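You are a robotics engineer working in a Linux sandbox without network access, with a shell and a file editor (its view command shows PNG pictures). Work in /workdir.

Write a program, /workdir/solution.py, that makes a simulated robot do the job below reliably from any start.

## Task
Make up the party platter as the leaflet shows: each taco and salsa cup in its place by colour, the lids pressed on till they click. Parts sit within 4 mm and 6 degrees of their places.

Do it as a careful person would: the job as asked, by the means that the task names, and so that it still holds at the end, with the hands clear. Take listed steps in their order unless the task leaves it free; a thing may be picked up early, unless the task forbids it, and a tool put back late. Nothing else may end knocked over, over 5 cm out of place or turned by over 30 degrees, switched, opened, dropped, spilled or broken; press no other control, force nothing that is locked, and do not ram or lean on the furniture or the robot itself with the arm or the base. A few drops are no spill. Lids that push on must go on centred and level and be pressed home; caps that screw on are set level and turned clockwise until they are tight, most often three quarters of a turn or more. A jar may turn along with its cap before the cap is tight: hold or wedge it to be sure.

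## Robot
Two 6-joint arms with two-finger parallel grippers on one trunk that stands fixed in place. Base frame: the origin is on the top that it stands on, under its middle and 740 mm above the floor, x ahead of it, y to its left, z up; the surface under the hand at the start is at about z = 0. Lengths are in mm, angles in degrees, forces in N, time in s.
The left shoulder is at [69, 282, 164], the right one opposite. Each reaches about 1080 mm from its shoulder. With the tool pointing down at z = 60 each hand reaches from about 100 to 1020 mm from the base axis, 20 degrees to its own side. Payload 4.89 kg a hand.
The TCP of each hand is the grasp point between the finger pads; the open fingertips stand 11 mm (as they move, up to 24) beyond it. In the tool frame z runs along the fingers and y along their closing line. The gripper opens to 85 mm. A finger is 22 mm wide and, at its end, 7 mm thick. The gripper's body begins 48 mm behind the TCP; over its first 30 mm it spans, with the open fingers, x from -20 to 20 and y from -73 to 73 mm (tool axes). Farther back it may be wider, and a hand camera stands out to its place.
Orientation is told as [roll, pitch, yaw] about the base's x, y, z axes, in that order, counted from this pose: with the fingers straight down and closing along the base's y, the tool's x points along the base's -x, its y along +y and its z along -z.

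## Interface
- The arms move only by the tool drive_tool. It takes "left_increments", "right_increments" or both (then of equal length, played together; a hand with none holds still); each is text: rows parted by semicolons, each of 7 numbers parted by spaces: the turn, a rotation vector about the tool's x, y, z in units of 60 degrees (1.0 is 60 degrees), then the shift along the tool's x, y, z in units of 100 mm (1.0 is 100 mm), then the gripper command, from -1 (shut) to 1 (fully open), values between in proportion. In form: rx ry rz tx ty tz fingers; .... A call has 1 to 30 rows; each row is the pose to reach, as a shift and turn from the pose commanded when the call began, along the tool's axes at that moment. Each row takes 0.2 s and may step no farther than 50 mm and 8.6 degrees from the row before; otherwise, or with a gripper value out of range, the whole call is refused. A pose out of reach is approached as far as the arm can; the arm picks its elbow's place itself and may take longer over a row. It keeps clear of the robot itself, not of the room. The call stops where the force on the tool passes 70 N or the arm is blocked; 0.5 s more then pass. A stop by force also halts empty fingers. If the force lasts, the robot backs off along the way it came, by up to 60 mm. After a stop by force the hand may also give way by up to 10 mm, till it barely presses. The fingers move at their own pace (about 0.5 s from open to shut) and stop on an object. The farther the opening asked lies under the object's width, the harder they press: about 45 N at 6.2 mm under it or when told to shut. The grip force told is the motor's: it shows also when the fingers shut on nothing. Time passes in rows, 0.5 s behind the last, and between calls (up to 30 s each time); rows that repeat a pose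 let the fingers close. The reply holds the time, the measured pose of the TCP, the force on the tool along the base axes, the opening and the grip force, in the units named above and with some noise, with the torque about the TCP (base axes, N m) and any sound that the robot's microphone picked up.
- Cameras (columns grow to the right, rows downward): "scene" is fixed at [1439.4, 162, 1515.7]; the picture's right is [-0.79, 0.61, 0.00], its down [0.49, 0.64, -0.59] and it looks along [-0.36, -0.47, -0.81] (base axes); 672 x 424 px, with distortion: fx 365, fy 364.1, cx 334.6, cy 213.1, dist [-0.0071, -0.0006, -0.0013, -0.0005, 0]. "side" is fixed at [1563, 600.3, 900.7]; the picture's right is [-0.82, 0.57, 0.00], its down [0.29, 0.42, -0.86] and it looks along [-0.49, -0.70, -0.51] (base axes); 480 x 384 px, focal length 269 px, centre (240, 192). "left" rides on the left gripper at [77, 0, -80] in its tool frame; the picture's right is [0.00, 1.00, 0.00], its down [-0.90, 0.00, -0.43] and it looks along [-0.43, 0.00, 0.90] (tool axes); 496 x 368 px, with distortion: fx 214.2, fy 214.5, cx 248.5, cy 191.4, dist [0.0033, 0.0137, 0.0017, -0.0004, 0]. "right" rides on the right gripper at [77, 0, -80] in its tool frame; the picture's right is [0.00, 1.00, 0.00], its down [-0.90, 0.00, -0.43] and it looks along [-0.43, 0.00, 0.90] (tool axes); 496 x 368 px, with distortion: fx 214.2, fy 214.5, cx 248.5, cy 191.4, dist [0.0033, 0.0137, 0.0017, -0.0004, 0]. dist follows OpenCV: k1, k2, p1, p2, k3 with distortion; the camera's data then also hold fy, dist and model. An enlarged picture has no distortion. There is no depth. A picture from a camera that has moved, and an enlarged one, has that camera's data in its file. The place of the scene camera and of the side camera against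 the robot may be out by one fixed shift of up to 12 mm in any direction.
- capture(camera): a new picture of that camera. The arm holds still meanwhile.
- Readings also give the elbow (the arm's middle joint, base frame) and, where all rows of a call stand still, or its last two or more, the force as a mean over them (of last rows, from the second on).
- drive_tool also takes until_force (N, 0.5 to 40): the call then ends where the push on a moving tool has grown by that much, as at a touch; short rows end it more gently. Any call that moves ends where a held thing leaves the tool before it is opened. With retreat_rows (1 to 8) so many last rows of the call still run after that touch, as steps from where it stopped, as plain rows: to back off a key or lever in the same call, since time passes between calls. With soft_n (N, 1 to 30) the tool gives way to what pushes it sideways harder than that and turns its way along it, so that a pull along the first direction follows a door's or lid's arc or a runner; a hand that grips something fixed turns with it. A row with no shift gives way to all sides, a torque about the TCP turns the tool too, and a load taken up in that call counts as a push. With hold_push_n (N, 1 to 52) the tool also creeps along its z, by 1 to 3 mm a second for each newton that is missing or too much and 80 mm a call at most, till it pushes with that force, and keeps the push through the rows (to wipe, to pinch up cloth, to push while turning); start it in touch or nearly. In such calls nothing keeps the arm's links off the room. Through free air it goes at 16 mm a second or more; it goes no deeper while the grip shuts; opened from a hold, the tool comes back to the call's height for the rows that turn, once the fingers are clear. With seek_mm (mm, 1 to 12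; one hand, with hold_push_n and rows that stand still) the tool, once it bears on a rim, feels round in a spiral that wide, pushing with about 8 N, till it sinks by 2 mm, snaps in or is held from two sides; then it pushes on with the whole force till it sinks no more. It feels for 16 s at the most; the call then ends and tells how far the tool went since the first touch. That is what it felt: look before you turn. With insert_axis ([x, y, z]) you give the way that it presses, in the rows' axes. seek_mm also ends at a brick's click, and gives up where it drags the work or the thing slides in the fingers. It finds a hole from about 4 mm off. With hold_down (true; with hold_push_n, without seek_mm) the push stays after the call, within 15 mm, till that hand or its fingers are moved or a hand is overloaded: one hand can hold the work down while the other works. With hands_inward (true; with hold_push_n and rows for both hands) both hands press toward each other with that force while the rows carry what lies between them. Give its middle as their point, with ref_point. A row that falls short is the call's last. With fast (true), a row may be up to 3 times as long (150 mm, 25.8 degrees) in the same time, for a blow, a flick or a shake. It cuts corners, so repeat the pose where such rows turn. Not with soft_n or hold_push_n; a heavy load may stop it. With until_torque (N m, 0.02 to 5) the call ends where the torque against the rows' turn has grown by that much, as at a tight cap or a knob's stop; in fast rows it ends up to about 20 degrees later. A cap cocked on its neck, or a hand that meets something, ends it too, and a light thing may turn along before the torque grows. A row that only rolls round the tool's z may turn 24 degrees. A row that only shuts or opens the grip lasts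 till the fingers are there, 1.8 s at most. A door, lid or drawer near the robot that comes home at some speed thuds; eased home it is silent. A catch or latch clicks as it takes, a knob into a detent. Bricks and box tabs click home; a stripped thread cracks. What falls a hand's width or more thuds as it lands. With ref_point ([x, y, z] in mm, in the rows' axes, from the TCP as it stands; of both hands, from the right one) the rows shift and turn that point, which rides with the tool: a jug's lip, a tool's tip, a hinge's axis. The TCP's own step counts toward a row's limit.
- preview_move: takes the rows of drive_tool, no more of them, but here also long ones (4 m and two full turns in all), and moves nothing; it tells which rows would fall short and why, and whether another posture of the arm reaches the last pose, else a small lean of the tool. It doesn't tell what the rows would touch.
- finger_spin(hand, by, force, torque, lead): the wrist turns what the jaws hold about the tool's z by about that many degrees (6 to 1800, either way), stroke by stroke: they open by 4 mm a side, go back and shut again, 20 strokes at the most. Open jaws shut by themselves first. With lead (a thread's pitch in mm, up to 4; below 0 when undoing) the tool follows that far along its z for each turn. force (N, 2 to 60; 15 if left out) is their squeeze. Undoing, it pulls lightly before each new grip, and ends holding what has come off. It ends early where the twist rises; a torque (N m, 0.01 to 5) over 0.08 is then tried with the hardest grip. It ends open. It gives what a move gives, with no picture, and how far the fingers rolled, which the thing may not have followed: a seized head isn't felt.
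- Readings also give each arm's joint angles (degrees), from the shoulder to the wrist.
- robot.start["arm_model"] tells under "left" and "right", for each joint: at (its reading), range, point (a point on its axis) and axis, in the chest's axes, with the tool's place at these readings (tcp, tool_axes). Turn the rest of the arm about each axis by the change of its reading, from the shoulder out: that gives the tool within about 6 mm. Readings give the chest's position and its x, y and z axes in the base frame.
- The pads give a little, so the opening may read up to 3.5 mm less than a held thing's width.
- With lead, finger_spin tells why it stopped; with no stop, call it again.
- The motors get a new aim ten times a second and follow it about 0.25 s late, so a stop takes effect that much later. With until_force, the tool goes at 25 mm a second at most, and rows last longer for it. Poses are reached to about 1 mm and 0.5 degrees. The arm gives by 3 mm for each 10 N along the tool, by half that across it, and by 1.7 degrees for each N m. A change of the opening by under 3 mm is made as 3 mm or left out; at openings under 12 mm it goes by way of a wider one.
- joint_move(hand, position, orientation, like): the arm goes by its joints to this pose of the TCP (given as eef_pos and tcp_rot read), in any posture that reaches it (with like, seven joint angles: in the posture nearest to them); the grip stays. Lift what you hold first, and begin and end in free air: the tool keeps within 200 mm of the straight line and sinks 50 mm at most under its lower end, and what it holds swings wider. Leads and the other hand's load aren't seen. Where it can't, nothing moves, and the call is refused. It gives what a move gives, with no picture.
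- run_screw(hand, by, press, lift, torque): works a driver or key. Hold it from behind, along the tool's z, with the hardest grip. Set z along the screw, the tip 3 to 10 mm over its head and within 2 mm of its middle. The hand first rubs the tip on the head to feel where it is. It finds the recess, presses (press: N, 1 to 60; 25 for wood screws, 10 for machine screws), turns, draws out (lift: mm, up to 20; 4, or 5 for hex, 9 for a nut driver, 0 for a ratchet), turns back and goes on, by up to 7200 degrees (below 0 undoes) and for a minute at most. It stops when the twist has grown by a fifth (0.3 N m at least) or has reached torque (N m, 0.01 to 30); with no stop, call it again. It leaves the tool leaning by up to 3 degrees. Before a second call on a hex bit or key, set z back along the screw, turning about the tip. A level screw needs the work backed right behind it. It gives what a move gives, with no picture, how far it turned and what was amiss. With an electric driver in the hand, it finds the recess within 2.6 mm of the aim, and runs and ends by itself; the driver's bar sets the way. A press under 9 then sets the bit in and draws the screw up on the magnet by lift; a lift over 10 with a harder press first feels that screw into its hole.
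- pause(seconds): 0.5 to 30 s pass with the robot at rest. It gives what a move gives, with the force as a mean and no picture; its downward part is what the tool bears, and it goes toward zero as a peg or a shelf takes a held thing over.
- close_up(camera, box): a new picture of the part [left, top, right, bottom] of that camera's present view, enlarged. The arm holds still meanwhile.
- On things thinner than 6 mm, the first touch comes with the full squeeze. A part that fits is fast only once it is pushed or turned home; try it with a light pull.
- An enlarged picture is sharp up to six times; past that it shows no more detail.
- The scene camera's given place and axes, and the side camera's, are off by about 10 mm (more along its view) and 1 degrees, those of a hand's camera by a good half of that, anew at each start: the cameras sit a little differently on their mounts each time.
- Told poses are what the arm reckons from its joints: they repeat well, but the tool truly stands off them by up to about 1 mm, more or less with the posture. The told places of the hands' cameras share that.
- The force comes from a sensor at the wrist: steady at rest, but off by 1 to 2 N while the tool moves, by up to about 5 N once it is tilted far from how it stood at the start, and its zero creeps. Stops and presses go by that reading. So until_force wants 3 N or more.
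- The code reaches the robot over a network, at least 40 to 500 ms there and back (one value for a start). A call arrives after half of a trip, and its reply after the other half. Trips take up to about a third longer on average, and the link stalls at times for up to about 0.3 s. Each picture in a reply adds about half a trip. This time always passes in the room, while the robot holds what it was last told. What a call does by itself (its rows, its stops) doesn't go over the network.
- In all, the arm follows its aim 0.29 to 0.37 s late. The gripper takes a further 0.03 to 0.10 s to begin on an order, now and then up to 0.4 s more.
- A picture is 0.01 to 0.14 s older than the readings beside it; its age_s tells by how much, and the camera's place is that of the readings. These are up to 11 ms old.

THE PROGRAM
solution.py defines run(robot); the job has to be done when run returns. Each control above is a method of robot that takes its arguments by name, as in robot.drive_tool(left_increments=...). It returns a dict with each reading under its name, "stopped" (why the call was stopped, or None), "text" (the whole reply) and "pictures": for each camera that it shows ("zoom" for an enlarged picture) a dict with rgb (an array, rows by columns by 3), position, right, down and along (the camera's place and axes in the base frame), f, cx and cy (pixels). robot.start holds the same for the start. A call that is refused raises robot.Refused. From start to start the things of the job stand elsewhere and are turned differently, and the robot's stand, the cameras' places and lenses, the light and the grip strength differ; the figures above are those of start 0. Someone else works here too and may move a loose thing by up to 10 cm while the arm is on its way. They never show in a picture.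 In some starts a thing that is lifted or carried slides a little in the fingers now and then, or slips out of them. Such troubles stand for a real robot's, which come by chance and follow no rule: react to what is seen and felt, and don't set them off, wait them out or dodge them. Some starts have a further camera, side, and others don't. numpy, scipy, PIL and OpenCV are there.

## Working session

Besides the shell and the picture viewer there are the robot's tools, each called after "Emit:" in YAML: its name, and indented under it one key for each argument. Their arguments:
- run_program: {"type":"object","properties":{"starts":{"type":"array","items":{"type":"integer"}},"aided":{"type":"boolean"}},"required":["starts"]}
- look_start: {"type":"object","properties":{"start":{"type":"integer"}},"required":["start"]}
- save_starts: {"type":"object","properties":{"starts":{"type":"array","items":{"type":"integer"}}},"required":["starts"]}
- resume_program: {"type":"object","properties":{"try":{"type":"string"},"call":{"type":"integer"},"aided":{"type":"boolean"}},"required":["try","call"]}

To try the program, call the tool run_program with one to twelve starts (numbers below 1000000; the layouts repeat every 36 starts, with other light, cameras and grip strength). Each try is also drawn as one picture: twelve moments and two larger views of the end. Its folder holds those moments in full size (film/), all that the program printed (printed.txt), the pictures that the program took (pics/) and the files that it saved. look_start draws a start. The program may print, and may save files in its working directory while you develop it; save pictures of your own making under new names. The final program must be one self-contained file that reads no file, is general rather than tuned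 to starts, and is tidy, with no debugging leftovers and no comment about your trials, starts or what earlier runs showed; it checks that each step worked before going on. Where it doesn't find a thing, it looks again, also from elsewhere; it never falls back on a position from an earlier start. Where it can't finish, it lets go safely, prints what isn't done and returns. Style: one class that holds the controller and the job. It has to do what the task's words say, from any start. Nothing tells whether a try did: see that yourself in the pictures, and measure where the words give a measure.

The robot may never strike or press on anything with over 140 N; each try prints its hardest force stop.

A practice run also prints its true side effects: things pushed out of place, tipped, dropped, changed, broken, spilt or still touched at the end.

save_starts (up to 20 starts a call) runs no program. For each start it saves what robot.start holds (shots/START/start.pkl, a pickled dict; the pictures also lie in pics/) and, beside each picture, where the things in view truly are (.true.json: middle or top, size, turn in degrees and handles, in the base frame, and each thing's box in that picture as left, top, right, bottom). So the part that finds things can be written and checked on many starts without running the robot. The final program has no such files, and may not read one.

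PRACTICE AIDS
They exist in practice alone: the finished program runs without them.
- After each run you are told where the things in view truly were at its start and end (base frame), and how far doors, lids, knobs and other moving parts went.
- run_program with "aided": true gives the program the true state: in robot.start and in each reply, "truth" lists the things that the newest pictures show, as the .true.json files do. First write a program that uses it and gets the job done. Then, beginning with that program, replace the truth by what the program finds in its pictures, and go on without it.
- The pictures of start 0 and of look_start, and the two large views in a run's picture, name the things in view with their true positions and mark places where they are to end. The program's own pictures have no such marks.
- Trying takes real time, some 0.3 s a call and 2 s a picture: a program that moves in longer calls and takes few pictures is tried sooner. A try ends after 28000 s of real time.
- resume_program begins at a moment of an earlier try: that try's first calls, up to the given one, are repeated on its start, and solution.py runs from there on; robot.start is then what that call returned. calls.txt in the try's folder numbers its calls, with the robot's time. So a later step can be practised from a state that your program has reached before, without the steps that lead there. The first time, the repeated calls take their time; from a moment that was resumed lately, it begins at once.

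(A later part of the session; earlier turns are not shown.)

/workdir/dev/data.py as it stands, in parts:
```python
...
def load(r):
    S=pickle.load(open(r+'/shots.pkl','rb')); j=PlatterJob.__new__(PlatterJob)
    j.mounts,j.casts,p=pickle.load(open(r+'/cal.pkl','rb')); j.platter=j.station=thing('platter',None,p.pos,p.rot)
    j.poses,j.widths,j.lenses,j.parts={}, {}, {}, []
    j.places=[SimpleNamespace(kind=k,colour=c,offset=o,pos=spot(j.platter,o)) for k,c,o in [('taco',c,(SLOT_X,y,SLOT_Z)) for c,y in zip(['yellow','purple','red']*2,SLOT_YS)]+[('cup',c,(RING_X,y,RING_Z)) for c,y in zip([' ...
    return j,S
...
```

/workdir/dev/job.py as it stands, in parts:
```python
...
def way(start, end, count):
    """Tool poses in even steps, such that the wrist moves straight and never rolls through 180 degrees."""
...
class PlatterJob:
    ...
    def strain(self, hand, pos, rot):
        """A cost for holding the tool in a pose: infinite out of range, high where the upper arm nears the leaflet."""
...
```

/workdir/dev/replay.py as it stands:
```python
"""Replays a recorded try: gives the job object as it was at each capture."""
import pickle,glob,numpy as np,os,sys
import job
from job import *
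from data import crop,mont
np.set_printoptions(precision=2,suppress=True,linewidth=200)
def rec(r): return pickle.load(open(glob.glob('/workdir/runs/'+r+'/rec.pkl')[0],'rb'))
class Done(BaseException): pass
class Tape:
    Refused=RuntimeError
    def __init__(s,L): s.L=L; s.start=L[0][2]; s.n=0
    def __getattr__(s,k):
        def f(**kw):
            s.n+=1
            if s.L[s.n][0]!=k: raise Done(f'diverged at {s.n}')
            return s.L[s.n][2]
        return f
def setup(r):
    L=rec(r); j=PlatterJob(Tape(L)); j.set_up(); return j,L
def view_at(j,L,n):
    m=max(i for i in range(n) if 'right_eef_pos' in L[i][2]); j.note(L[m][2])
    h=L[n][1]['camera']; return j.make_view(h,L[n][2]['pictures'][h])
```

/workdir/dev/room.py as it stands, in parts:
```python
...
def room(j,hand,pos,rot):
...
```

Emit:
run_program:
  starts: [10]
  aided: true

```text
start 10: the program ran to its end; ended at 577 s after 310 calls; force stops 0; side effects: none; picture: runs/017_start10/film.png
truly, at the start (base frame, mm): party platter middle [494.0, -69.0, 37.0], turned 88.0 degrees; yellow taco middle [399.0, -371.0, 43.0], turned 178.0 degrees; purple taco middle [539.0, 235.0, 43.0], turned 178.0 degrees; red taco middle [420.0, 239.0, 43.0], turned 178.0 degrees; yellow taco middle [519.0, -375.0, 43.0], turned 178.0 degrees; purple taco middle [459.0, -373.0, 43.0], turned 178.0 degrees; red taco middle [479.0, 237.0, 43.0], turned 178.0 degrees; red salsa cup middle [643.0, -429.0, 29.0], turned -128.0 degrees; green salsa cup middle [659.0, -146.0, 29.0], turned 33.0 degrees; white salsa cup middle [729.0, -330.0, 22.0], turned 37.0 degrees; cup lid middle [702.0, 82.0, 18.0], turned -141.0 degrees; cup lid middle [616.0, 162.0, 18.0], turned -9.0 degrees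; cup lid middle [634.0, 337.0, 13.0], turned -108.0 degrees; taco rail middle [479.0, 237.0, 34.0], turned 178.0 degrees; taco rail middle [459.0, -373.0, 34.0], turned 178.0 degrees; green prep board middle [434.0, -67.0, 6.0], turned 88.0 degrees
truly, at the end (base frame, mm): party platter middle [494.0, -69.0, 37.0], turned 88.0 degrees; yellow taco middle [446.0, -217.0, 50.0], turned 88.0 degrees; purple taco middle [453.0, 22.0, 50.0], turned 88.0 degrees; red taco middle [456.0, 82.0, 50.0], turned 88.0 degrees; yellow taco middle [452.0, -37.0, 50.0], turned 88.0 degrees; purple taco middle [447.0, -158.0, 50.0], turned 88.0 degrees; red taco middle [450.0, -98.0, 50.0], turned 88.0 degrees; red salsa cup middle [556.0, -171.0, 36.0], turned -130.0 degrees; green salsa cup middle [558.0, -70.0, 36.0], turned 31.0 degrees; white salsa cup middle [563.0, 29.0, 36.0], turned -19.0 degrees; cup lid middle [556.0, -171.0, 53.0], turned -99.0 degrees; cup lid middle [558.0, -70.0, 53.0], turned -40.0 degrees; cup lid middle [563.0, 29.0, 53.0], turned -111.0 degrees; taco rail middle [459.0, -373.0, 34.0], turned 178.0 degrees; loose red shirt middle [378.0, 497.0, 44.0], its own corners (two of the hem, then the upper outer ends) [[473.0, 506.0, 5.0], [368.0, 478.0, 2.0], [459.0, 626.0, 12.0], [448.0, 437.0, 1.0]], the middle of its top edge [267.0, 530.0, 5.0], 12% lying open; green prep board middle [434.0, -67.0, 6.0], turned 88.0 degrees
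39 survey 1 missing [[], [], []]
168 grip right yaw 172 lean 90 cost 101 w 51.2 f 17.9 [-31.8   0.   12.5]
The platter is made up.
t 576.9 calls 310
```

```bash
cd /workdir
cp dev/job.py dev/job_v2.py; cd dev; python3 room.py 017_start10; sed -n '/^1[5-9][0-9] /p;/^2[0-9][0-9] /p' ../runs/017_start10/log.txt | head -90
```

```text
017_start10
166 right min 54 at 5/6 ends 60 54 swing 2 [742.2, -329.6, 36.7] [14.7, 12.8, 171.7] []
168 right min 54 at 0/3 ends 54 54 swing 2 [742.2, -329.6, 37.0] [14.7, 12.8, 171.7] []
169 right min 59 at 0/16 ends 59 108 swing 2 [654.3, -18.4, 70.8] [-0.3, 58.3, 132.9] []
152   locate cup green True [167 -72  12] d0.1 s0.73 T0 err[-0.5 -0.4 -0.1] T0/0
153 grip right yaw 0 lean 0 cost -12 w 50.4 f 17.1 [ 0.1 -0.  43.1]
155   held [-0.2  0.4  0.1] err[ 0.2  0.3 -0.1] T0/0
155   platter True [0.4 0.1 0. ] s0.48
157   down right [64  0 19] True dz -0.3 True
160   locate cup green True [64  0 19] d0.3 s0.81 T0 err[ 0.2  0.2 -0. ] T0/0
160 seated True [-0.1  0.2 -0. ]
162   locate cup white True [ 228 -253   18] d1.0 s0.72 T77 err[ 1.1 -1.2  0.1] T77/78
164   locate cup white True [ 228 -253   18] d0.2 s0.77 T77 err[ 1.1 -1.2 -0. ] T77/78
167   locate cup white True [ 228 -252   18] d0.2 s0.77 T77 err[ 1.1 -1.   0. ] T77/78
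168 grip right yaw 172 lean 90 cost 101 w 51.2 f 17.9 [-31.8   0.   12.5]
170   down right [155  60  12] True dz 1.2 True
173   locate cup white True [151  62  12] d4.2 s0.86 T0 err[ 0.5 -1.2  0.1] T0/0
173 seated False [ 85.9 -41.1  -6.9]
176   locate cup white True [151  62  12] d0.4 s0.80 T0 err[ 0.3 -0.8  0. ] T0/0
178   locate cup white True [151  62  12] d0.2 s0.82 T0 err[ 0.2 -0.6  0.1] T0/0
181   locate cup white True [151  63  12] d0.2 s0.79 T0 err[ 0.2 -0.4  0.1] T0/0
182 grip right yaw 0 lean 0 cost -12 w 51.2 f 17.6 [ 0.7 -0.  42.8]
184   held [ 0.2  0.5 -0.4] err[-0.2 -0.2  1.4] T0/1
184   platter True [ 0.6 -0.1  0. ] s0.43
186   down right [ 64 100  19] True dz 0.4 True
189   locate cup white True [ 65 100  19] d0.9 s0.65 T0 err[-0.3 -0.1  0. ] T0/0
189 seated True [ 1.2 -0.   0. ]
191   platter True [ 0.1 -0.4  0. ] s0.50
191   locate taco yellow True [ -44 -150   21] d0.3 s0.82 T0 err[-0.3 -0.7 -0.1] T0/0 y0
191 seated True [-0.6 -0.3 -0.1]
191   locate taco purple True [-44 -91  21] d0.1 s0.68 T0 err[-0.   0.1  0. ] T0/0 y0
191 seated True [-1.3 -0.5  0. ]
191   locate cup red True [  64 -100   19] d0.1 s0.83 T0 err[ 0.3 -0.7  0. ] T0/0
191 seated True [0.4 0.2 0. ]
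193   platter True [ 0.  -0.4  0. ] s0.50
193   locate taco red True [-44 -30  21] d0.1 s0.84 T0 err[-0.5  0.1 -0.1] T0/0 y-0
193 seated True [-0.8 -0.4 -0.1]
193   locate taco yellow True [-44  30  21] d0.1 s0.83 T0 err[-0.3 -0.3 -0.1] T0/0 y-0
193 seated True [-0.6  0.1 -0.1]
193   locate cup green True [64  0 19] d0.2 s0.76 T0 err[ 0.   0.2 -0.1] T0/0
193 seated True [-0.2  0.2 -0.1]
195   platter True [ 0.4 -0.2  0. ] s0.52
195   locate taco purple True [-44  89  21] d0.5 s0.66 T0 err[ 0.2 -0.  -0.4] T0/0 y-0
195 seated True [-1.1 -0.5 -0.4]
195   locate taco red True [-43 149  21] d0.1 s0.79 T0 err[-0.2 -0.   0.1] T0/0 y0
195 seated True [-0.5 -0.5  0.1]
195   locate cup white True [ 65 100  19] d0.1 s0.71 T0 err[-0.4 -0.   0.1] T0/0
195 seated True [1.1 0.  0.1]
199   locate lid None True [203 158  12] d0.4 s0.58 T0 err[ 0.  -0.2  0.3] T0/0
201   locate lid None True [202 157  12] d0.4 s0.73 T0 err[-0.4 -0.3  0.6] T0/0
204   locate lid None True [202 157  12] d0.2 s0.75 T0 err[-0.5 -0.3  0.8] T0/0
205 grip left yaw 0 lean 0 cost 33 w 57.7 f 17.8 [ 0.1  0.  20.2]
207   down left [172 120  12] True dz 0.6 True
210   locate lid None True [172 120  12] d0.7 s0.74 T0 err[-0.4 -0.9  0.5] T0/0
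210 seated False [115.3 215.8 -36. ]
213   locate lid None True [173 120  12] d0.3 s0.72 T0 err[-0.3 -0.7  0.5] T0/0
215   locate lid None True [172 120  12] d0.3 s0.75 T0 err[-0.4 -0.4  0.6] T0/0
218   locate lid None True [172 120  12] d0.2 s0.78 T0 err[-0.3 -0.2  0.7] T0/0
219 grip right yaw 0 lean 0 cost -12 w 57.7 f 18.0 [ 0.2 -0.  20.5]
221   held [ 0.1  0.3 -0.7] err[-0.7 -0.1  0.8] T0/0
221   platter True [ 0.4 -0.2  0. ] s0.65
223   down right [  64 -100   48] True dz 1.0 True
226   locate lid None True [  65 -100   48] d0.3 s0.62 T0 err[-0.6  0.2  0.6] T0/0
226 seated True [ 0.1 -0.   0.1]
234 press True [(84.9, 1), (84.7, 7), (84.5, 14), (83.2, 19)]
236   locate lid None True [114 235  12] d0.4 s0.70 T0 err[0.2 0.1 0.5] T0/0
238   locate lid None True [114 235  12] d0.2 s0.75 T0 err[-0.  -0.   0.6] T0/0
241   locate lid None True [114 235  12] d0.1 s0.79 T0 err[-0.1 -0.   0.7] T0/0
242 grip right yaw 30 lean 0 cost -11 w 57.7 f 17.5 [ 0.4 -0.  21.3]
244   held [-0.1  0.3 -0.8] err[-0.4 -0.4  1.8] T0/1
244   platter True [ 0.4 -0.1  0. ] s0.56
246   down right [64  0 48] True dz 0.7 True
249   locate lid None True [63  1 48] d0.4 s0.65 T0 err[-0.3 -0.1  0.5] T0/0
249 seated True [-0.3  0.7 -0. ]
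257 press True [(85.0, 1), (84.7, 7), (84.5, 13), (83.4, 19)]
260   locate lid None True [126 410   6] d1.3 s0.66 T14 err[-0.4  0.  -1. ] T14/14
262   locate lid None True [125 410   8] d0.5 s0.63 T17 err[-0.5  0.4  0.8] T16/14
265   locate lid None True [125 408   7] d1.5 s0.64 T16 err[-0.8 -1.1  0.1] T16/14
266 grip left yaw -90 lean 0 cost 67 w 57.7 f 18.0 [-1.6  0.  22. ]
268   down left [172 140  12] True dz 0.7 True
271   locate lid None True [172 141  12] d0.8 s0.65 T0 err[-0.9 -0.1  0.6] T0/0
271 seated False [108.4  37.  -35.9]
275   locate lid None True [172 140  12] d0.4 s0.65 T0 err[-0.7 -0.4  0.6] T0/0
277   locate lid None True [172 140  12] d0.2 s0.73 T0 err[-0.7 -0.6  0.6] T0/0
280   locate lid None True [172 140  12] d0.1 s0.78 T0 err[-0.8 -0.5  0.6] T0/0
281 grip right yaw 0 lean 0 cost -12 w 57.7 f 17.8 [-0.   0.  20.7]
283   held [-0.1  0.5 -0.8] err[-0.2 -0.2  0.8] T0/1
283   platter True [ 0.5 -0.   0. ] s0.60
285   down right [ 65 100  48] True dz 0.8 True
288   locate lid None True [ 65 100  48] d0.3 s0.63 T0 err[-0.2 -0.3  0.6] T0/0
288 seated True [ 0.1 -0.2  0.1]
297 press True [(84.9, 1), (84.7, 6), (84.5, 13), (84.4, 19), (83.3, 23)]
299   platter True [ 0.  -0.4  0. ] s0.47
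299   locate lid None True [  64 -100   48] d0.1 s0.58 T0 err[-0.6  0.2  1.6] T0/0
```

View /workdir/runs/017_start10/film.png

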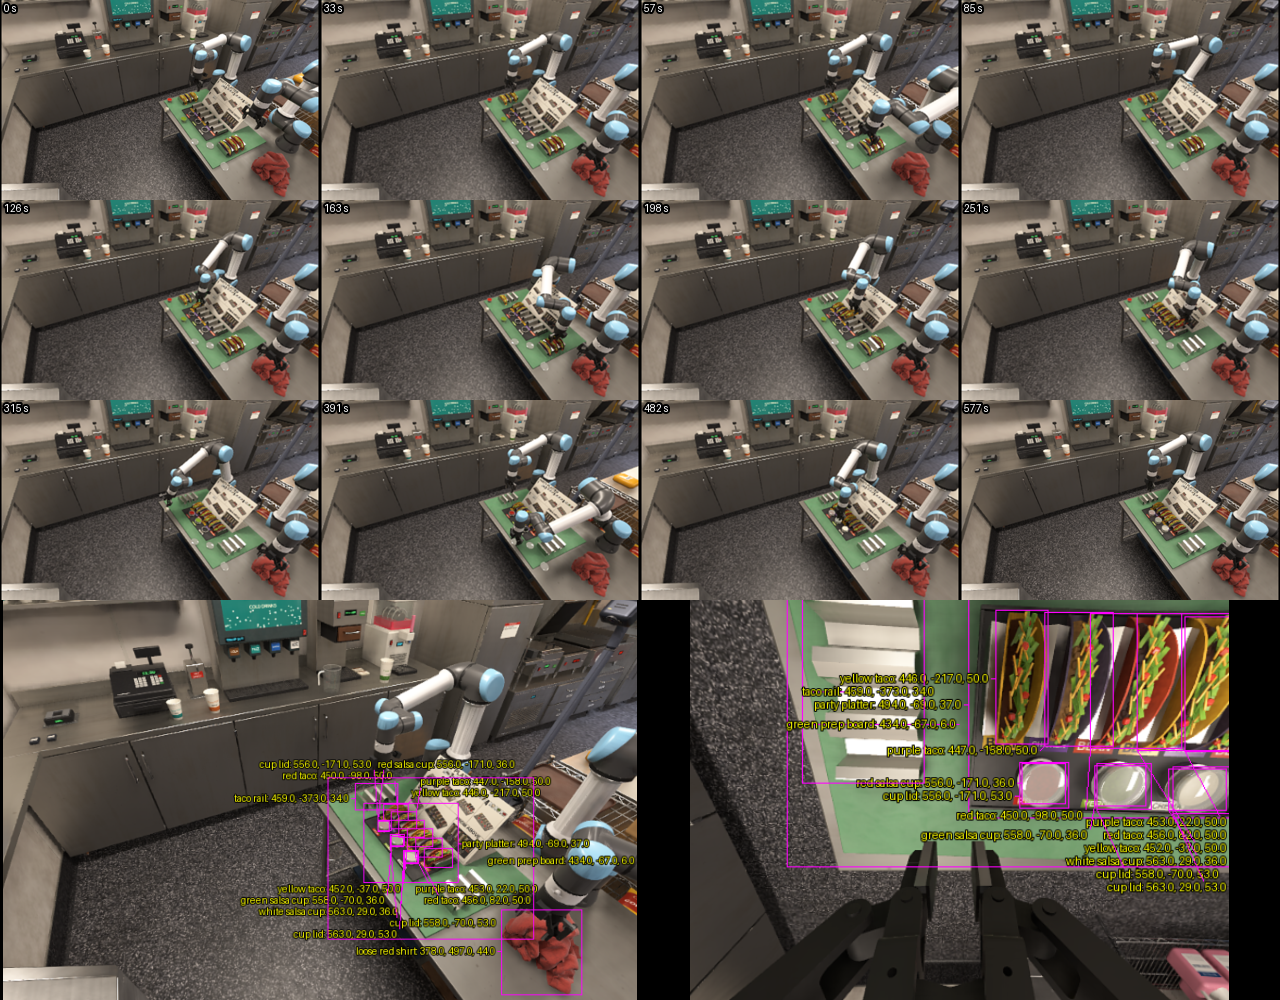

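Emit:
run_program:
  starts: [18,24,4,6,2,0]
  aided: true

```text
start 18: the program ran to its end; ended at 817 s after 458 calls; force stops 0; side effects: none; picture: runs/018_start18/film.png
truly, at the start (base frame, mm): party platter middle [485.0, -152.0, 37.0], turned 86.0 degrees; yellow taco middle [286.0, -448.0, 41.0], turned 166.0 degrees; purple taco middle [539.0, 150.0, 43.0], turned 176.0 degrees; red taco middle [419.0, 158.0, 43.0], turned 176.0 degrees; yellow taco middle [500.0, -459.0, 43.0], turned 176.0 degrees; purple taco middle [440.0, -455.0, 43.0], turned 176.0 degrees; red taco middle [479.0, 154.0, 43.0], turned 176.0 degrees; red salsa cup middle [596.0, -517.0, 29.0], turned -109.0 degrees; green salsa cup middle [668.0, -327.0, 29.0], turned 54.0 degrees; white salsa cup middle [629.0, -407.0, 29.0], turned 86.0 degrees; cup lid middle [655.0, -3.0, 18.0], turned 86.0 degrees; cup lid middle [660.0, 82.0, 18.0], turned 86.0 degrees; cup lid middle [636.0, 207.0, 18.0], turned 164.0 degrees; taco rail middle [440.0, -455.0, 34.0], turned 176.0 degrees; taco rail middle [479.0, 154.0, 34.0], turned 176.0 degrees; green prep board middle [425.0, -148.0, 6.0], turned 86.0 degrees
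truly, at the end (base frame, mm): party platter middle [485.0, -152.0, 37.0], turned 86.0 degrees; yellow taco middle [287.0, -448.0, 41.0], turned 166.0 degrees; purple taco middle [448.0, -59.0, 50.0], turned 86.0 degrees; red taco middle [451.0, 0.0, 50.0], turned 87.0 degrees; yellow taco middle [432.0, -299.0, 50.0], turned 86.0 degrees; purple taco middle [435.0, -239.0, 50.0], turned 86.0 degrees; red taco middle [440.0, -180.0, 50.0], turned 86.0 degrees; red salsa cup middle [544.0, -256.0, 36.0], turned -131.0 degrees; green salsa cup middle [550.0, -156.0, 36.0], turned 50.0 degrees; white salsa cup middle [557.0, -56.0, 36.0], turned 65.0 degrees; cup lid middle [544.0, -256.0, 53.0], turned 82.0 degrees; cup lid middle [550.0, -156.0, 53.0], turned 83.0 degrees; cup lid middle [557.0, -56.0, 53.0], turned -157.0 degrees; taco rail middle [440.0, -455.0, 34.0], turned 176.0 degrees; green prep board middle [425.0, -148.0, 6.0], turned 86.0 degrees; loose red shirt middle [378.0, 397.0, 44.0], its own corners (two of the hem, then the upper outer ends) [[473.0, 406.0, 5.0], [368.0, 378.0, 2.0], [459.0, 526.0, 12.0], [448.0, 337.0, 1.0]], the middle of its top edge [267.0, 430.0, 5.0], 12% lying open
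39 survey 1 missing [[], [], []]
Moving the yellow taco: neither hand can get at it
86   locate taco yellow False [-179 -308   12] d0.0 s0.83 T0 err[ 0.6 -0.1  0.1] T0/0 y-0
105 survey 2 missing [[], [], []]
Moving the yellow taco: neither hand can get at it
107   locate taco yellow False [-179 -308   12] d0.0 s0.81 T0 err[ 0.8 -0.1  0.5] T0/0 y-0
127 survey 3 missing [[], [], []]
Moving the yellow taco: neither hand can get at it
129   locate taco yellow False [-179 -308   12] d0.0 s0.82 T0 err[ 1.  -0.3  0.4] T0/0 y-0
148 survey 4 missing [[], [], []]
Moving the yellow taco: neither hand can get at it
Moving the yellow taco: neither hand can get at it
Moving the yellow taco: neither hand can get at it
Moving the yellow taco: neither hand can get at it
Moving the yellow taco: neither hand can get at it
Moving the yellow taco: neither hand can get at it
Moving the yellow taco: neither hand can get at it
201 grip right yaw 105 lean 30 cost 139 w 50.4 f 18.0 [-16.3  -0.   39.3]
244 grip right yaw -30 lean -15 cost 23 w 51.2 f 18.6 [ 9.1  0.  41.8]
Moving the yellow taco: neither hand can get at it
360   locate taco yellow False [-179 -308   12] d0.0 s0.81 T0 err[-0.4  0.3  0.2] T0/0 y0
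378 survey 5 missing [[], [], []]
Moving the yellow taco: neither hand can get at it
380   locate taco yellow False [-179 -308   12] d0.0 s0.84 T0 err[-0.4 -0.2  0.1] T0/0 y-0
398 survey 6 missing [[], [], []]
Moving the yellow taco: neither hand can get at it
400   locate taco yellow False [-179 -308   12] d0.0 s0.79 T0 err[-0.3 -0.2  0.4] T0/0 y-0
419 survey 7 missing [[], [], []]
Moving the yellow taco: neither hand can get at it
421   locate taco yellow False [-179 -308   12] d0.0 s0.82 T0 err[-0.2 -0.3  0.3] T0/0 y-0
439 survey 8 missing [[], [], []]
Moving the yellow taco: neither hand can get at it
Moving the yellow taco: neither hand can get at it
Moving the yellow taco: neither hand can get at it
Moving the yellow taco: neither hand can get at it
Moving the yellow taco: neither hand can get at it
Moving the yellow taco: neither hand can get at it
Not done: yellow taco
t 817.2 calls 458

start 24: the program ran to its end; ended at 627 s after 305 calls; force stops 0; side effects: none; picture: runs/018_start24/film.png
truly, at the start (base frame, mm): party platter middle [497.0, -82.0, 37.0], turned 89.0 degrees; yellow taco middle [408.0, -385.0, 43.0], turned 179.0 degrees; purple taco middle [536.0, 223.0, 43.0], turned 179.0 degrees; red taco middle [416.0, 225.0, 43.0], turned 179.0 degrees; yellow taco middle [528.0, -387.0, 43.0], turned 179.0 degrees; purple taco middle [468.0, -386.0, 43.0], turned 179.0 degrees; red taco middle [476.0, 224.0, 43.0], turned 179.0 degrees; red salsa cup middle [695.0, -465.0, 29.0], turned -111.0 degrees; green salsa cup middle [663.0, -210.0, 29.0], turned 84.0 degrees; white salsa cup middle [622.0, -325.0, 29.0], turned 172.0 degrees; cup lid middle [682.0, -15.0, 18.0], turned -91.0 degrees; cup lid middle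 [704.0, 161.0, 18.0], turned -106.0 degrees; cup lid middle [655.0, 256.0, 18.0], turned -24.0 degrees; taco rail middle [476.0, 224.0, 34.0], turned 179.0 degrees; taco rail middle [468.0, -386.0, 34.0], turned 179.0 degrees; green prep board middle [437.0, -81.0, 6.0], turned 89.0 degrees
truly, at the end (base frame, mm): party platter middle [497.0, -82.0, 37.0], turned 89.0 degrees; yellow taco middle [453.0, -231.0, 50.0], turned 90.0 degrees; purple taco middle [456.0, 9.0, 50.0], turned 89.0 degrees; red taco middle [456.0, 68.0, 50.0], turned 89.0 degrees; yellow taco middle [454.0, -52.0, 50.0], turned 90.0 degrees; purple taco middle [453.0, -171.0, 50.0], turned 90.0 degrees; red taco middle [454.0, -111.0, 50.0], turned 89.0 degrees; red salsa cup middle [562.0, -182.0, 36.0], turned -107.0 degrees; green salsa cup middle [563.0, -82.0, 36.0], turned 83.0 degrees; white salsa cup middle [563.0, 17.0, 36.0], turned 171.0 degrees; cup lid middle [562.0, -182.0, 53.0], turned -91.0 degrees; cup lid middle [563.0, -82.0, 53.0], turned -62.0 degrees; cup lid middle [563.0, 17.0, 53.0], turned 20.0 degrees; taco rail middle [468.0, -386.0, 34.0], turned 179.0 degrees; loose red shirt middle [378.0, 497.0, 44.0], its own corners (two of the hem, then the upper outer ends) [[473.0, 506.0, 5.0], [368.0, 478.0, 2.0], [459.0, 626.0, 12.0], [448.0, 437.0, 1.0]], the middle of its top edge [267.0, 530.0, 5.0], 12% lying open; green prep board middle [437.0, -81.0, 6.0], turned 89.0 degrees
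39 survey 1 missing [[], [], []]
137 grip right yaw -45 lean -15 cost 38 w 51.2 f 18.2 [ 8.5 -0.  41.8]
The platter is made up.
t 626.7 calls 305

start 4: the program ran to its end; ended at 476 s after 294 calls; force stops 0; side effects: none; picture: runs/018_start4/film.png
truly, at the start (base frame, mm): party platter middle [492.0, -43.0, 37.0], turned 88.0 degrees; yellow taco middle [357.0, -412.0, 41.0], turned 92.0 degrees; purple taco middle [537.0, 261.0, 43.0], turned 178.0 degrees; red taco middle [417.0, 265.0, 43.0], turned 178.0 degrees; yellow taco middle [518.0, -348.0, 43.0], turned 178.0 degrees; purple taco middle [458.0, -347.0, 43.0], turned 178.0 degrees; red taco middle [477.0, 263.0, 43.0], turned 178.0 degrees; red salsa cup middle [595.0, -405.0, 29.0], turned -154.0 degrees; green salsa cup middle [657.0, -143.0, 29.0], turned 15.0 degrees; white salsa cup middle [680.0, -298.0, 29.0], turned 163.0 degrees; cup lid middle [671.0, 43.0, 18.0], turned 42.0 degrees; cup lid middle [660.0, 197.0, 18.0], turned 88.0 degrees; cup lid middle [642.0, 283.0, 18.0], turned 60.0 degrees; taco rail middle [477.0, 263.0, 34.0], turned 178.0 degrees; green prep board middle [433.0, -41.0, 6.0], turned 88.0 degrees; platter leaflet middle [266.0, -35.0, 145.0], turned 88.0 degrees
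truly, at the end (base frame, mm): party platter middle [493.0, -42.0, 37.0], turned 88.0 degrees; yellow taco middle [450.0, -10.0, 50.0], turned 88.0 degrees; purple taco middle [452.0, 49.0, 50.0], turned 89.0 degrees; red taco middle [454.0, 109.0, 50.0], turned 88.0 degrees; yellow taco middle [445.0, -191.0, 50.0], turned 88.0 degrees; purple taco middle [446.0, -131.0, 50.0], turned 88.0 degrees; red taco middle [449.0, -71.0, 50.0], turned 88.0 degrees; red salsa cup middle [555.0, -144.0, 36.0], turned -151.0 degrees; green salsa cup middle [557.0, -44.0, 36.0], turned 13.0 degrees; white salsa cup middle [561.0, 56.0, 36.0], turned 162.0 degrees; cup lid middle [555.0, -144.0, 53.0], turned 40.0 degrees; cup lid middle [557.0, -44.0, 53.0], turned 129.0 degrees; cup lid middle [561.0, 56.0, 53.0], turned 102.0 degrees; taco rail middle [458.0, -347.0, 34.0], turned 178.0 degrees; loose red shirt middle [378.0, 497.0, 44.0], its own corners (two of the hem, then the upper outer ends) [[473.0, 507.0, 5.0], [368.0, 478.0, 2.0], [458.0, 627.0, 12.0], [448.0, 438.0, 1.0]], the middle of its top edge [267.0, 530.0, 5.0], 12% lying open; taco rail middle [477.0, 263.0, 34.0], turned 178.0 degrees
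39 survey 1 missing [[], [], []]
The platter is made up.
t 476.2 calls 294

start 6: the program ran to its end; ended at 610 s after 329 calls; force stops 0; side effects: none; picture: runs/018_start6/film.png
truly, at the start (base frame, mm): party platter middle [499.0, -95.0, 37.0], turned 89.0 degrees; yellow taco middle [407.0, -398.0, 43.0], turned 179.0 degrees; purple taco middle [573.0, 328.0, 36.0], turned 146.0 degrees; red taco middle [422.0, 212.0, 43.0], turned 179.0 degrees; yellow taco middle [527.0, -401.0, 43.0], turned 179.0 degrees; purple taco middle [467.0, -400.0, 43.0], turned 179.0 degrees; red taco middle [481.0, 210.0, 43.0], turned 179.0 degrees; red salsa cup middle [617.0, -474.0, 29.0], turned 23.0 degrees; green salsa cup middle [698.0, -255.0, 29.0], turned 56.0 degrees; white salsa cup middle [654.0, -344.0, 29.0], turned 89.0 degrees; cup lid middle [668.0, 32.0, 18.0], turned -168.0 degrees; cup lid middle [665.0, 146.0, 18.0], turned 89.0 degrees; cup lid middle [698.0, 250.0, 18.0], turned 135.0 degrees; taco rail middle [481.0, 210.0, 34.0], turned 179.0 degrees; green prep board middle [439.0, -94.0, 6.0], turned 89.0 degrees; platter leaflet middle [273.0, -90.0, 145.0], turned 89.0 degrees
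truly, at the end (base frame, mm): party platter middle [499.0, -95.0, 37.0], turned 89.0 degrees; yellow taco middle [453.0, -245.0, 50.0], turned 89.0 degrees; purple taco middle [459.0, -6.0, 50.0], turned 89.0 degrees; red taco middle [460.0, 55.0, 50.0], turned 89.0 degrees; yellow taco middle [458.0, -65.0, 50.0], turned 89.0 degrees; purple taco middle [454.0, -185.0, 50.0], turned 89.0 degrees; red taco middle [455.0, -126.0, 50.0], turned 89.0 degrees; red salsa cup middle [563.0, -197.0, 36.0], turned 21.0 degrees; green salsa cup middle [565.0, -98.0, 36.0], turned 55.0 degrees; white salsa cup middle [566.0, 2.0, 36.0], turned 87.0 degrees; cup lid middle [563.0, -197.0, 53.0], turned -169.0 degrees; cup lid middle [565.0, -98.0, 53.0], turned 87.0 degrees; cup lid middle [566.0, 2.0, 53.0], turned 178.0 degrees; taco rail middle [467.0, -400.0, 34.0], turned 179.0 degrees; loose red shirt middle [378.0, 447.0, 44.0], its own corners (two of the hem, then the upper outer ends) [[473.0, 456.0, 5.0], [368.0, 428.0, 2.0], [459.0, 576.0, 12.0], [448.0, 387.0, 1.0]], the middle of its top edge [267.0, 480.0, 5.0], 12% lying open; green prep board middle [439.0, -94.0, 6.0], turned 89.0 degrees
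40 survey 1 missing [['purple'], [], []]
75 survey 2 missing [['purple'], [], []]
136 survey 3 missing [[], [], []]
The platter is made up.
t 609.9 calls 329

start 2: the program ran to its end; ended at 713 s after 459 calls; force stops 0; side effects: none; picture: runs/018_start2/film.png
truly, at the start (base frame, mm): party platter middle [487.0, -55.0, 37.0], turned 87.0 degrees; yellow taco middle [287.0, -365.0, 41.0], turned -7.0 degrees; purple taco middle [540.0, 247.0, 43.0], turned 177.0 degrees; red taco middle [420.0, 254.0, 43.0], turned 177.0 degrees; yellow taco middle [505.0, -362.0, 43.0], turned 177.0 degrees; purple taco middle [445.0, -358.0, 43.0], turned 177.0 degrees; red taco middle [480.0, 251.0, 43.0], turned 177.0 degrees; red salsa cup middle [589.0, -397.0, 29.0], turned 41.0 degrees; green salsa cup middle [638.0, -224.0, 29.0], turned 87.0 degrees; white salsa cup middle [633.0, -309.0, 29.0], turned 87.0 degrees; cup lid middle [685.0, 21.0, 18.0], turned 111.0 degrees; cup lid middle [661.0, 180.0, 18.0], turned 87.0 degrees; cup lid middle [651.0, 294.0, 18.0], turned -128.0 degrees; taco rail middle [480.0, 251.0, 34.0], turned 177.0 degrees; green prep board middle [427.0, -52.0, 6.0], turned 87.0 degrees; platter leaflet middle [261.0, -42.0, 145.0], turned 87.0 degrees
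truly, at the end (base frame, mm): party platter middle [487.0, -55.0, 37.0], turned 87.0 degrees; yellow taco middle [287.0, -365.0, 41.0], turned -7.0 degrees; purple taco middle [448.0, 37.0, 50.0], turned 87.0 degrees; red taco middle [452.0, 96.0, 50.0], turned 87.0 degrees; yellow taco middle [436.0, -203.0, 50.0], turned 87.0 degrees; purple taco middle [438.0, -144.0, 50.0], turned 87.0 degrees; red taco middle [443.0, -84.0, 50.0], turned 87.0 degrees; red salsa cup middle [546.0, -160.0, 36.0], turned 38.0 degrees; green salsa cup middle [552.0, -59.0, 36.0], turned 82.0 degrees; white salsa cup middle [558.0, 40.0, 36.0], turned 83.0 degrees; cup lid middle [546.0, -160.0, 53.0], turned 108.0 degrees; cup lid middle [552.0, -59.0, 53.0], turned 126.0 degrees; cup lid middle [558.0, 40.0, 53.0], turned -89.0 degrees; taco rail middle [445.0, -358.0, 34.0], turned 177.0 degrees; loose red shirt middle [378.0, 497.0, 44.0], its own corners (two of the hem, then the upper outer ends) [[473.0, 506.0, 5.0], [368.0, 478.0, 2.0], [459.0, 626.0, 12.0], [448.0, 437.0, 1.0]], the middle of its top edge [267.0, 530.0, 5.0], 12% lying open; taco rail middle [480.0, 251.0, 34.0], turned 177.0 degrees
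41 survey 1 missing [[], [], []]
Moving the yellow taco: neither hand can get at it
88   locate taco yellow False [-182 -321   12] d0.0 s0.78 T0 err[ 0.6 -0.9  0. ] T0/0 y-0
106 survey 2 missing [[], [], []]
Moving the yellow taco: neither hand can get at it
108   locate taco yellow False [-182 -321   12] d0.0 s0.78 T0 err[ 0.5 -0.6  0.2] T0/0 y0
126 survey 3 missing [[], [], []]
Moving the yellow taco: neither hand can get at it
128   locate taco yellow False [-182 -321   12] d0.0 s0.76 T0 err[ 0.5 -1.1  0.2] T0/0 y0
146 survey 4 missing [[], [], []]
Moving the yellow taco: neither hand can get at it
Moving the yellow taco: neither hand can get at it
Moving the yellow taco: neither hand can get at it
Moving the yellow taco: neither hand can get at it
Moving the yellow taco: neither hand can get at it
Moving the yellow taco: neither hand can get at it
Moving the yellow taco: neither hand can get at it
209   locate cup green False [ 159 -160   12] d0.0 s0.84 T0 err[  2.5 -69.3  -0. ] T0/0
212   locate cup green False [ 159 -160   12] d0.0 s0.84 T0 err[  2.5 -69.3  -0. ] T0/0
Moving the green cup: the fingers didn't close on it
217   locate cup green True [152 -92  12] d68.5 s0.73 T0 err[-0.8 -0.9 -0. ] T0/0
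Moving the yellow taco: neither hand can get at it
363   locate taco yellow False [-182 -321   12] d0.0 s0.81 T0 err[ 0.9 -0.6  0.1] T0/0 y-0
381 survey 5 missing [[], [], []]
Moving the yellow taco: neither hand can get at it
383   locate taco yellow False [-183 -321   12] d0.0 s0.74 T0 err[ 0.2 -1.  -0.4] T0/0 y-0
401 survey 6 missing [[], [], []]
Moving the yellow taco: neither hand can get at it
403   locate taco yellow False [-182 -321   12] d0.0 s0.77 T0 err[ 0.5 -0.6  0.2] T0/0 y0
420 survey 7 missing [[], [], []]
Moving the yellow taco: neither hand can get at it
422   locate taco yellow False [-182 -321   12] d0.0 s0.77 T0 err[ 0.7 -1.2  0.2] T0/0 y0
440 survey 8 missing [[], [], []]
Moving the yellow taco: neither hand can get at it
Moving the yellow taco: neither hand can get at it
Moving the yellow taco: neither hand can get at it
Moving the yellow taco: neither hand can get at it
Moving the yellow taco: neither hand can get at it
Moving the yellow taco: neither hand can get at it
Not done: yellow taco
t 713.0 calls 459

start 0: the program ran to its end; ended at 524 s after 301 calls; force stops 0; side effects: none; picture: runs/018_start0/film.png
truly, at the start (base frame, mm): party platter middle [501.0, -56.0, 37.0], turned 89.0 degrees; yellow taco middle [337.0, -359.0, 41.0], turned 176.0 degrees; purple taco middle [542.0, 248.0, 43.0], turned 179.0 degrees; red taco middle [422.0, 251.0, 43.0], turned 179.0 degrees; yellow taco middle [530.0, -362.0, 43.0], turned 179.0 degrees; purple taco middle [470.0, -360.0, 43.0], turned 179.0 degrees; red taco middle [482.0, 249.0, 43.0], turned 179.0 degrees; red salsa cup middle [682.0, -428.0, 29.0], turned 86.0 degrees; green salsa cup middle [658.0, -219.0, 29.0], turned 89.0 degrees; white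 salsa cup middle [700.0, -296.0, 29.0], turned 38.0 degrees; cup lid middle [670.0, -11.0, 18.0], turned -107.0 degrees; cup lid middle [675.0, 161.0, 18.0], turned 34.0 degrees; cup lid middle [629.0, 273.0, 18.0], turned -75.0 degrees; taco rail middle [482.0, 249.0, 34.0], turned 179.0 degrees; green prep board middle [441.0, -55.0, 6.0], turned 89.0 degrees; platter leaflet middle [275.0, -52.0, 145.0], turned 89.0 degrees
truly, at the end (base frame, mm): party platter middle [501.0, -56.0, 37.0], turned 89.0 degrees; yellow taco middle [459.0, -25.0, 50.0], turned 89.0 degrees; purple taco middle [460.0, 34.0, 50.0], turned 89.0 degrees; red taco middle [461.0, 94.0, 50.0], turned 89.0 degrees; yellow taco middle [456.0, -206.0, 50.0], turned 89.0 degrees; purple taco middle [456.0, -146.0, 50.0], turned 89.0 degrees; red taco middle [458.0, -86.0, 50.0], turned 89.0 degrees; red salsa cup middle [565.0, -157.0, 36.0], turned 84.0 degrees; green salsa cup middle [567.0, -57.0, 36.0], turned 89.0 degrees; white salsa cup middle [568.0, 43.0, 36.0], turned 37.0 degrees; cup lid middle [565.0, -157.0, 53.0], turned -109.0 degrees; cup lid middle [567.0, -57.0, 53.0], turned 77.0 degrees; cup lid middle [568.0, 43.0, 53.0], turned -38.0 degrees; taco rail middle [470.0, -360.0, 34.0], turned 179.0 degrees; loose red shirt middle [378.0, 497.0, 44.0], its own corners (two of the hem, then the upper outer ends) [[473.0, 507.0, 5.0], [368.0, 478.0, 2.0], [458.0, 627.0, 12.0], [448.0, 438.0, 1.0]], the middle of its top edge [267.0, 530.0, 5.0], 12% lying open; taco rail middle [482.0, 249.0, 34.0], turned 179.0 degrees
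42 survey 1 missing [[], [], []]
136   locate cup red False [ 166 -365   31] d0.0 s0.58 T77 err[-5.8  1.9  5.3] T77/0
Moving the red cup: it isn't where it was seen
138   locate cup red True [ 189 -368   12] d23.1 s0.58 T0 err[0.6 0.1 0.1] T0/0
The platter is made up.
t 524.4 calls 301
```

```bash
cd /workdir
grep -h "survey" runs/018_*/log.txt runs/017*/log.txt runs/016_start1/log.txt | awk '{k=$3" "$4; s=""; for(i=5;i<=NF;i++) if($i ~ /^s0/) s=substr($i,2); a[k]=a[k]" "s} END{for(k in a) print k, a[k]}' | python3 -c "
import sys
for l in sys.stdin:
    w=l.split(); v=sorted(map(float,w[2:])); print(w[:2],len(v),v[:8],v[len(v)//2])"
echo; grep -h "locate.*True" runs/018_*/log.txt runs/017*/log.txt runs/016_start1/log.txt | awk '{k=$3" "$4; s=""; for(i=5;i<=NF;i++) if($i ~ /^s0/) s=substr($i,2); a[k]=a[k]" "s} END{for(k in a) print k, a[k]}' | python3 -c "
import sys
for l in sys.stdin:
    w=l.split(); v=sorted(map(float,w[2:])); print(w[:2],len(v),v[:8],v[len(v)//2])"
grep "locate.*False" runs/018_*/log.txt runs/017*/log.txt runs/016_start1/log.txt | grep -v "taco yellow"
cd dev; python3 room.py 018_start18 018_start24 018_start4 018_start6 018_start2 018_start0
python3 - <<'E'
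import pickle,numpy as np
S=pickle.load(open('/workdir/runs/013_start18/shots.pkl','rb'))
print([ (s['tag'],np.round(s['pose']['right'][0]).tolist()) for s in S if s['pose']['right'][0][0]<330])
E
cat ../runs/013_start18/printed.txt | head -30
```

```text
['cup', 'white'] 24 [0.67, 0.68, 0.69, 0.69, 0.69, 0.69, 0.72, 0.72] 0.75
['taco', 'yellow'] 48 [0.67, 0.74, 0.74, 0.75, 0.76, 0.76, 0.77, 0.77] 0.81
['cup', 'red'] 24 [0.58, 0.66, 0.66, 0.68, 0.68, 0.73, 0.75, 0.75] 0.81
['taco', 'purple'] 46 [0.49, 0.52, 0.54, 0.54, 0.55, 0.55, 0.56, 0.56] 0.63
['cup', 'green'] 24 [0.52, 0.54, 0.58, 0.59, 0.62, 0.63, 0.65, 0.65] 0.69
['lid', 'None'] 72 [0.55, 0.55, 0.55, 0.55, 0.57, 0.58, 0.59, 0.59] 0.63
['taco', 'red'] 48 [0.51, 0.56, 0.56, 0.6, 0.66, 0.67, 0.68, 0.68] 0.78

['cup', 'white'] 48 [0.53, 0.54, 0.56, 0.59, 0.6, 0.63, 0.63, 0.64] 0.71
['taco', 'yellow'] 110 [0.73, 0.73, 0.73, 0.73, 0.74, 0.74, 0.74, 0.74] 0.8
['cup', 'red'] 49 [0.58, 0.58, 0.59, 0.67, 0.68, 0.71, 0.71, 0.73] 0.81
['taco', 'purple'] 100 [0.48, 0.48, 0.5, 0.5, 0.51, 0.52, 0.53, 0.53] 0.65
['cup', 'green'] 42 [0.57, 0.59, 0.6, 0.6, 0.63, 0.65, 0.66, 0.69] 0.73
['lid', 'None'] 176 [0.45, 0.47, 0.49, 0.49, 0.5, 0.5, 0.5, 0.53] 0.65
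['taco', 'red'] 96 [0.61, 0.63, 0.69, 0.69, 0.7, 0.7, 0.71, 0.72] 0.8
runs/018_start0/log.txt:136   locate cup red False [ 166 -365   31] d0.0 s0.58 T77 err[-5.8  1.9  5.3] T77/0
runs/018_start2/log.txt:209   locate cup green False [ 159 -160   12] d0.0 s0.84 T0 err[  2.5 -69.3  -0. ] T0/0
runs/018_start2/log.txt:212   locate cup green False [ 159 -160   12] d0.0 s0.84 T0 err[  2.5 -69.3  -0. ] T0/0
018_start18
199 right min 52 at 5/6 ends 59 52 swing -12 [594.3, -512.0, 53.7] [0.4, 30.1, 105.1] []
201 right min 52 at 0/3 ends 52 52 swing -12 [594.1, -511.8, 54.0] [0.1, 29.9, 105.0] []
202 right min 57 at 0/13 ends 57 89 swing -13 [635.6, -216.1, 69.6] [0.1, 30.0, 86.6] []
227 right min 58 at 5/6 ends 63 58 swing -4 [666.8, -327.1, 54.4] [-0.2, -0.1, 0.0] []
229 right min 58 at 0/3 ends 58 58 swing -4 [666.8, -327.2, 54.8] [-0.2, -0.1, 0.0] []
018_start24
135 right min 58 at 5/6 ends 64 58 swing -13 [694.5, -463.0, 54.3] [0.4, -15.1, -45.0] []
137 right min 58 at 0/3 ends 58 58 swing -13 [693.9, -462.4, 54.7] [0.4, -15.1, -45.5] []
018_start4
018_start6
018_start2
018_start0
135 right min 57 at 12/13 ends 70 57 swing -15 [696.4, -430.4, 131.9] [-18.0, -30.2, -173.5] []
137 right min 57 at 0/1 ends 57 57 swing -15 [696.1, -430.6, 150.1] [-17.9, -30.2, -173.5] []
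139 right min 57 at 0/30 ends 57 84 swing -15 [685.5, -427.5, 220.0] [0.1, 4.9, -23.2] []
[('hover_taco', [286.0, -448.0, 165.0]), ('pre_taco', [286.0, -448.0, 80.0])]
placed 78.7 yellow taco [ 0.4 -0.4  1. ] 86.0 0 dz 0.6 w 38.4 f 10.5
placed 100.9 purple taco [ 0.2 -0.2  1. ] 86.0 0 dz 0.6 w 38.4 f 12.2
placed 123.3 red taco [ 1.  -0.1  1. ] 86.0 0 dz 1.0 w 38.4 f 10.2
placed 145.3 yellow taco [0.8 0.1 1. ] 86.0 0 dz 0.9 w 38.0 f 12.1
placed 167.5 purple taco [-0.4  0.2  1. ] 86.0 0 dz 1.1 w 38.4 f 10.5
placed 189.4 red taco [-0.6  0.4  1. ] 87.0 0 dz 1.0 w 38.4 f 12.0
!!! {'the right upper arm leant on something, up to 6 N': ''} [595.4, -516.4, 54.9] [0.0, -0.2, 0.1]
!!! {'the right upper arm leant on something, up to 6 N': ''} [596.0, -516.9, 55.6] [0.0, 0.2, 0.1]
placed 215.2 red salsa cup [ 0.1 -0.8  0.5] -113.0 0 dz 0.5 w 51.2 f 17.2
placed 238.6 green salsa cup [ 0.2 -0.5  0.5] 50.0 0 dz 0.0 w 50.8 f 18.6
MOVED 250.2 pre_cup white salsa cup [629.0, -407.0, 29.0] [590.0, -481.0, 29.0] 91.0 0
placed 274.9 white salsa cup [ 0.2 -0.3  0.5] 87.0 0 dz 0.2 w 51.2 f 17.2
placed 298.1 cup lid [0.1 0.2 0. ] 82.0 0 dz 0.6 w 58.0 f 17.9
press snap [-5.0, -1.4, 25.5] 84.3 82.6
placed 336.9 cup lid [0.2 0.5 0. ] 82.0 0 dz 0.6 w 58.0 f 17.2
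press snap [-3.8, -0.8, 12.6] 84.2 82.8
placed 374.1 cup lid [-0.1 -0.3  0. ] 161.0 0 dz 0.1 w 57.6 f 18.2
placed 403.1 cup lid [ 1.2 -0.3  0. ] 157.0 0 dz 0.4 w 57.6 f 17.3
press snap [-4.0, -1.8, 12.8] 84.1 82.8
```

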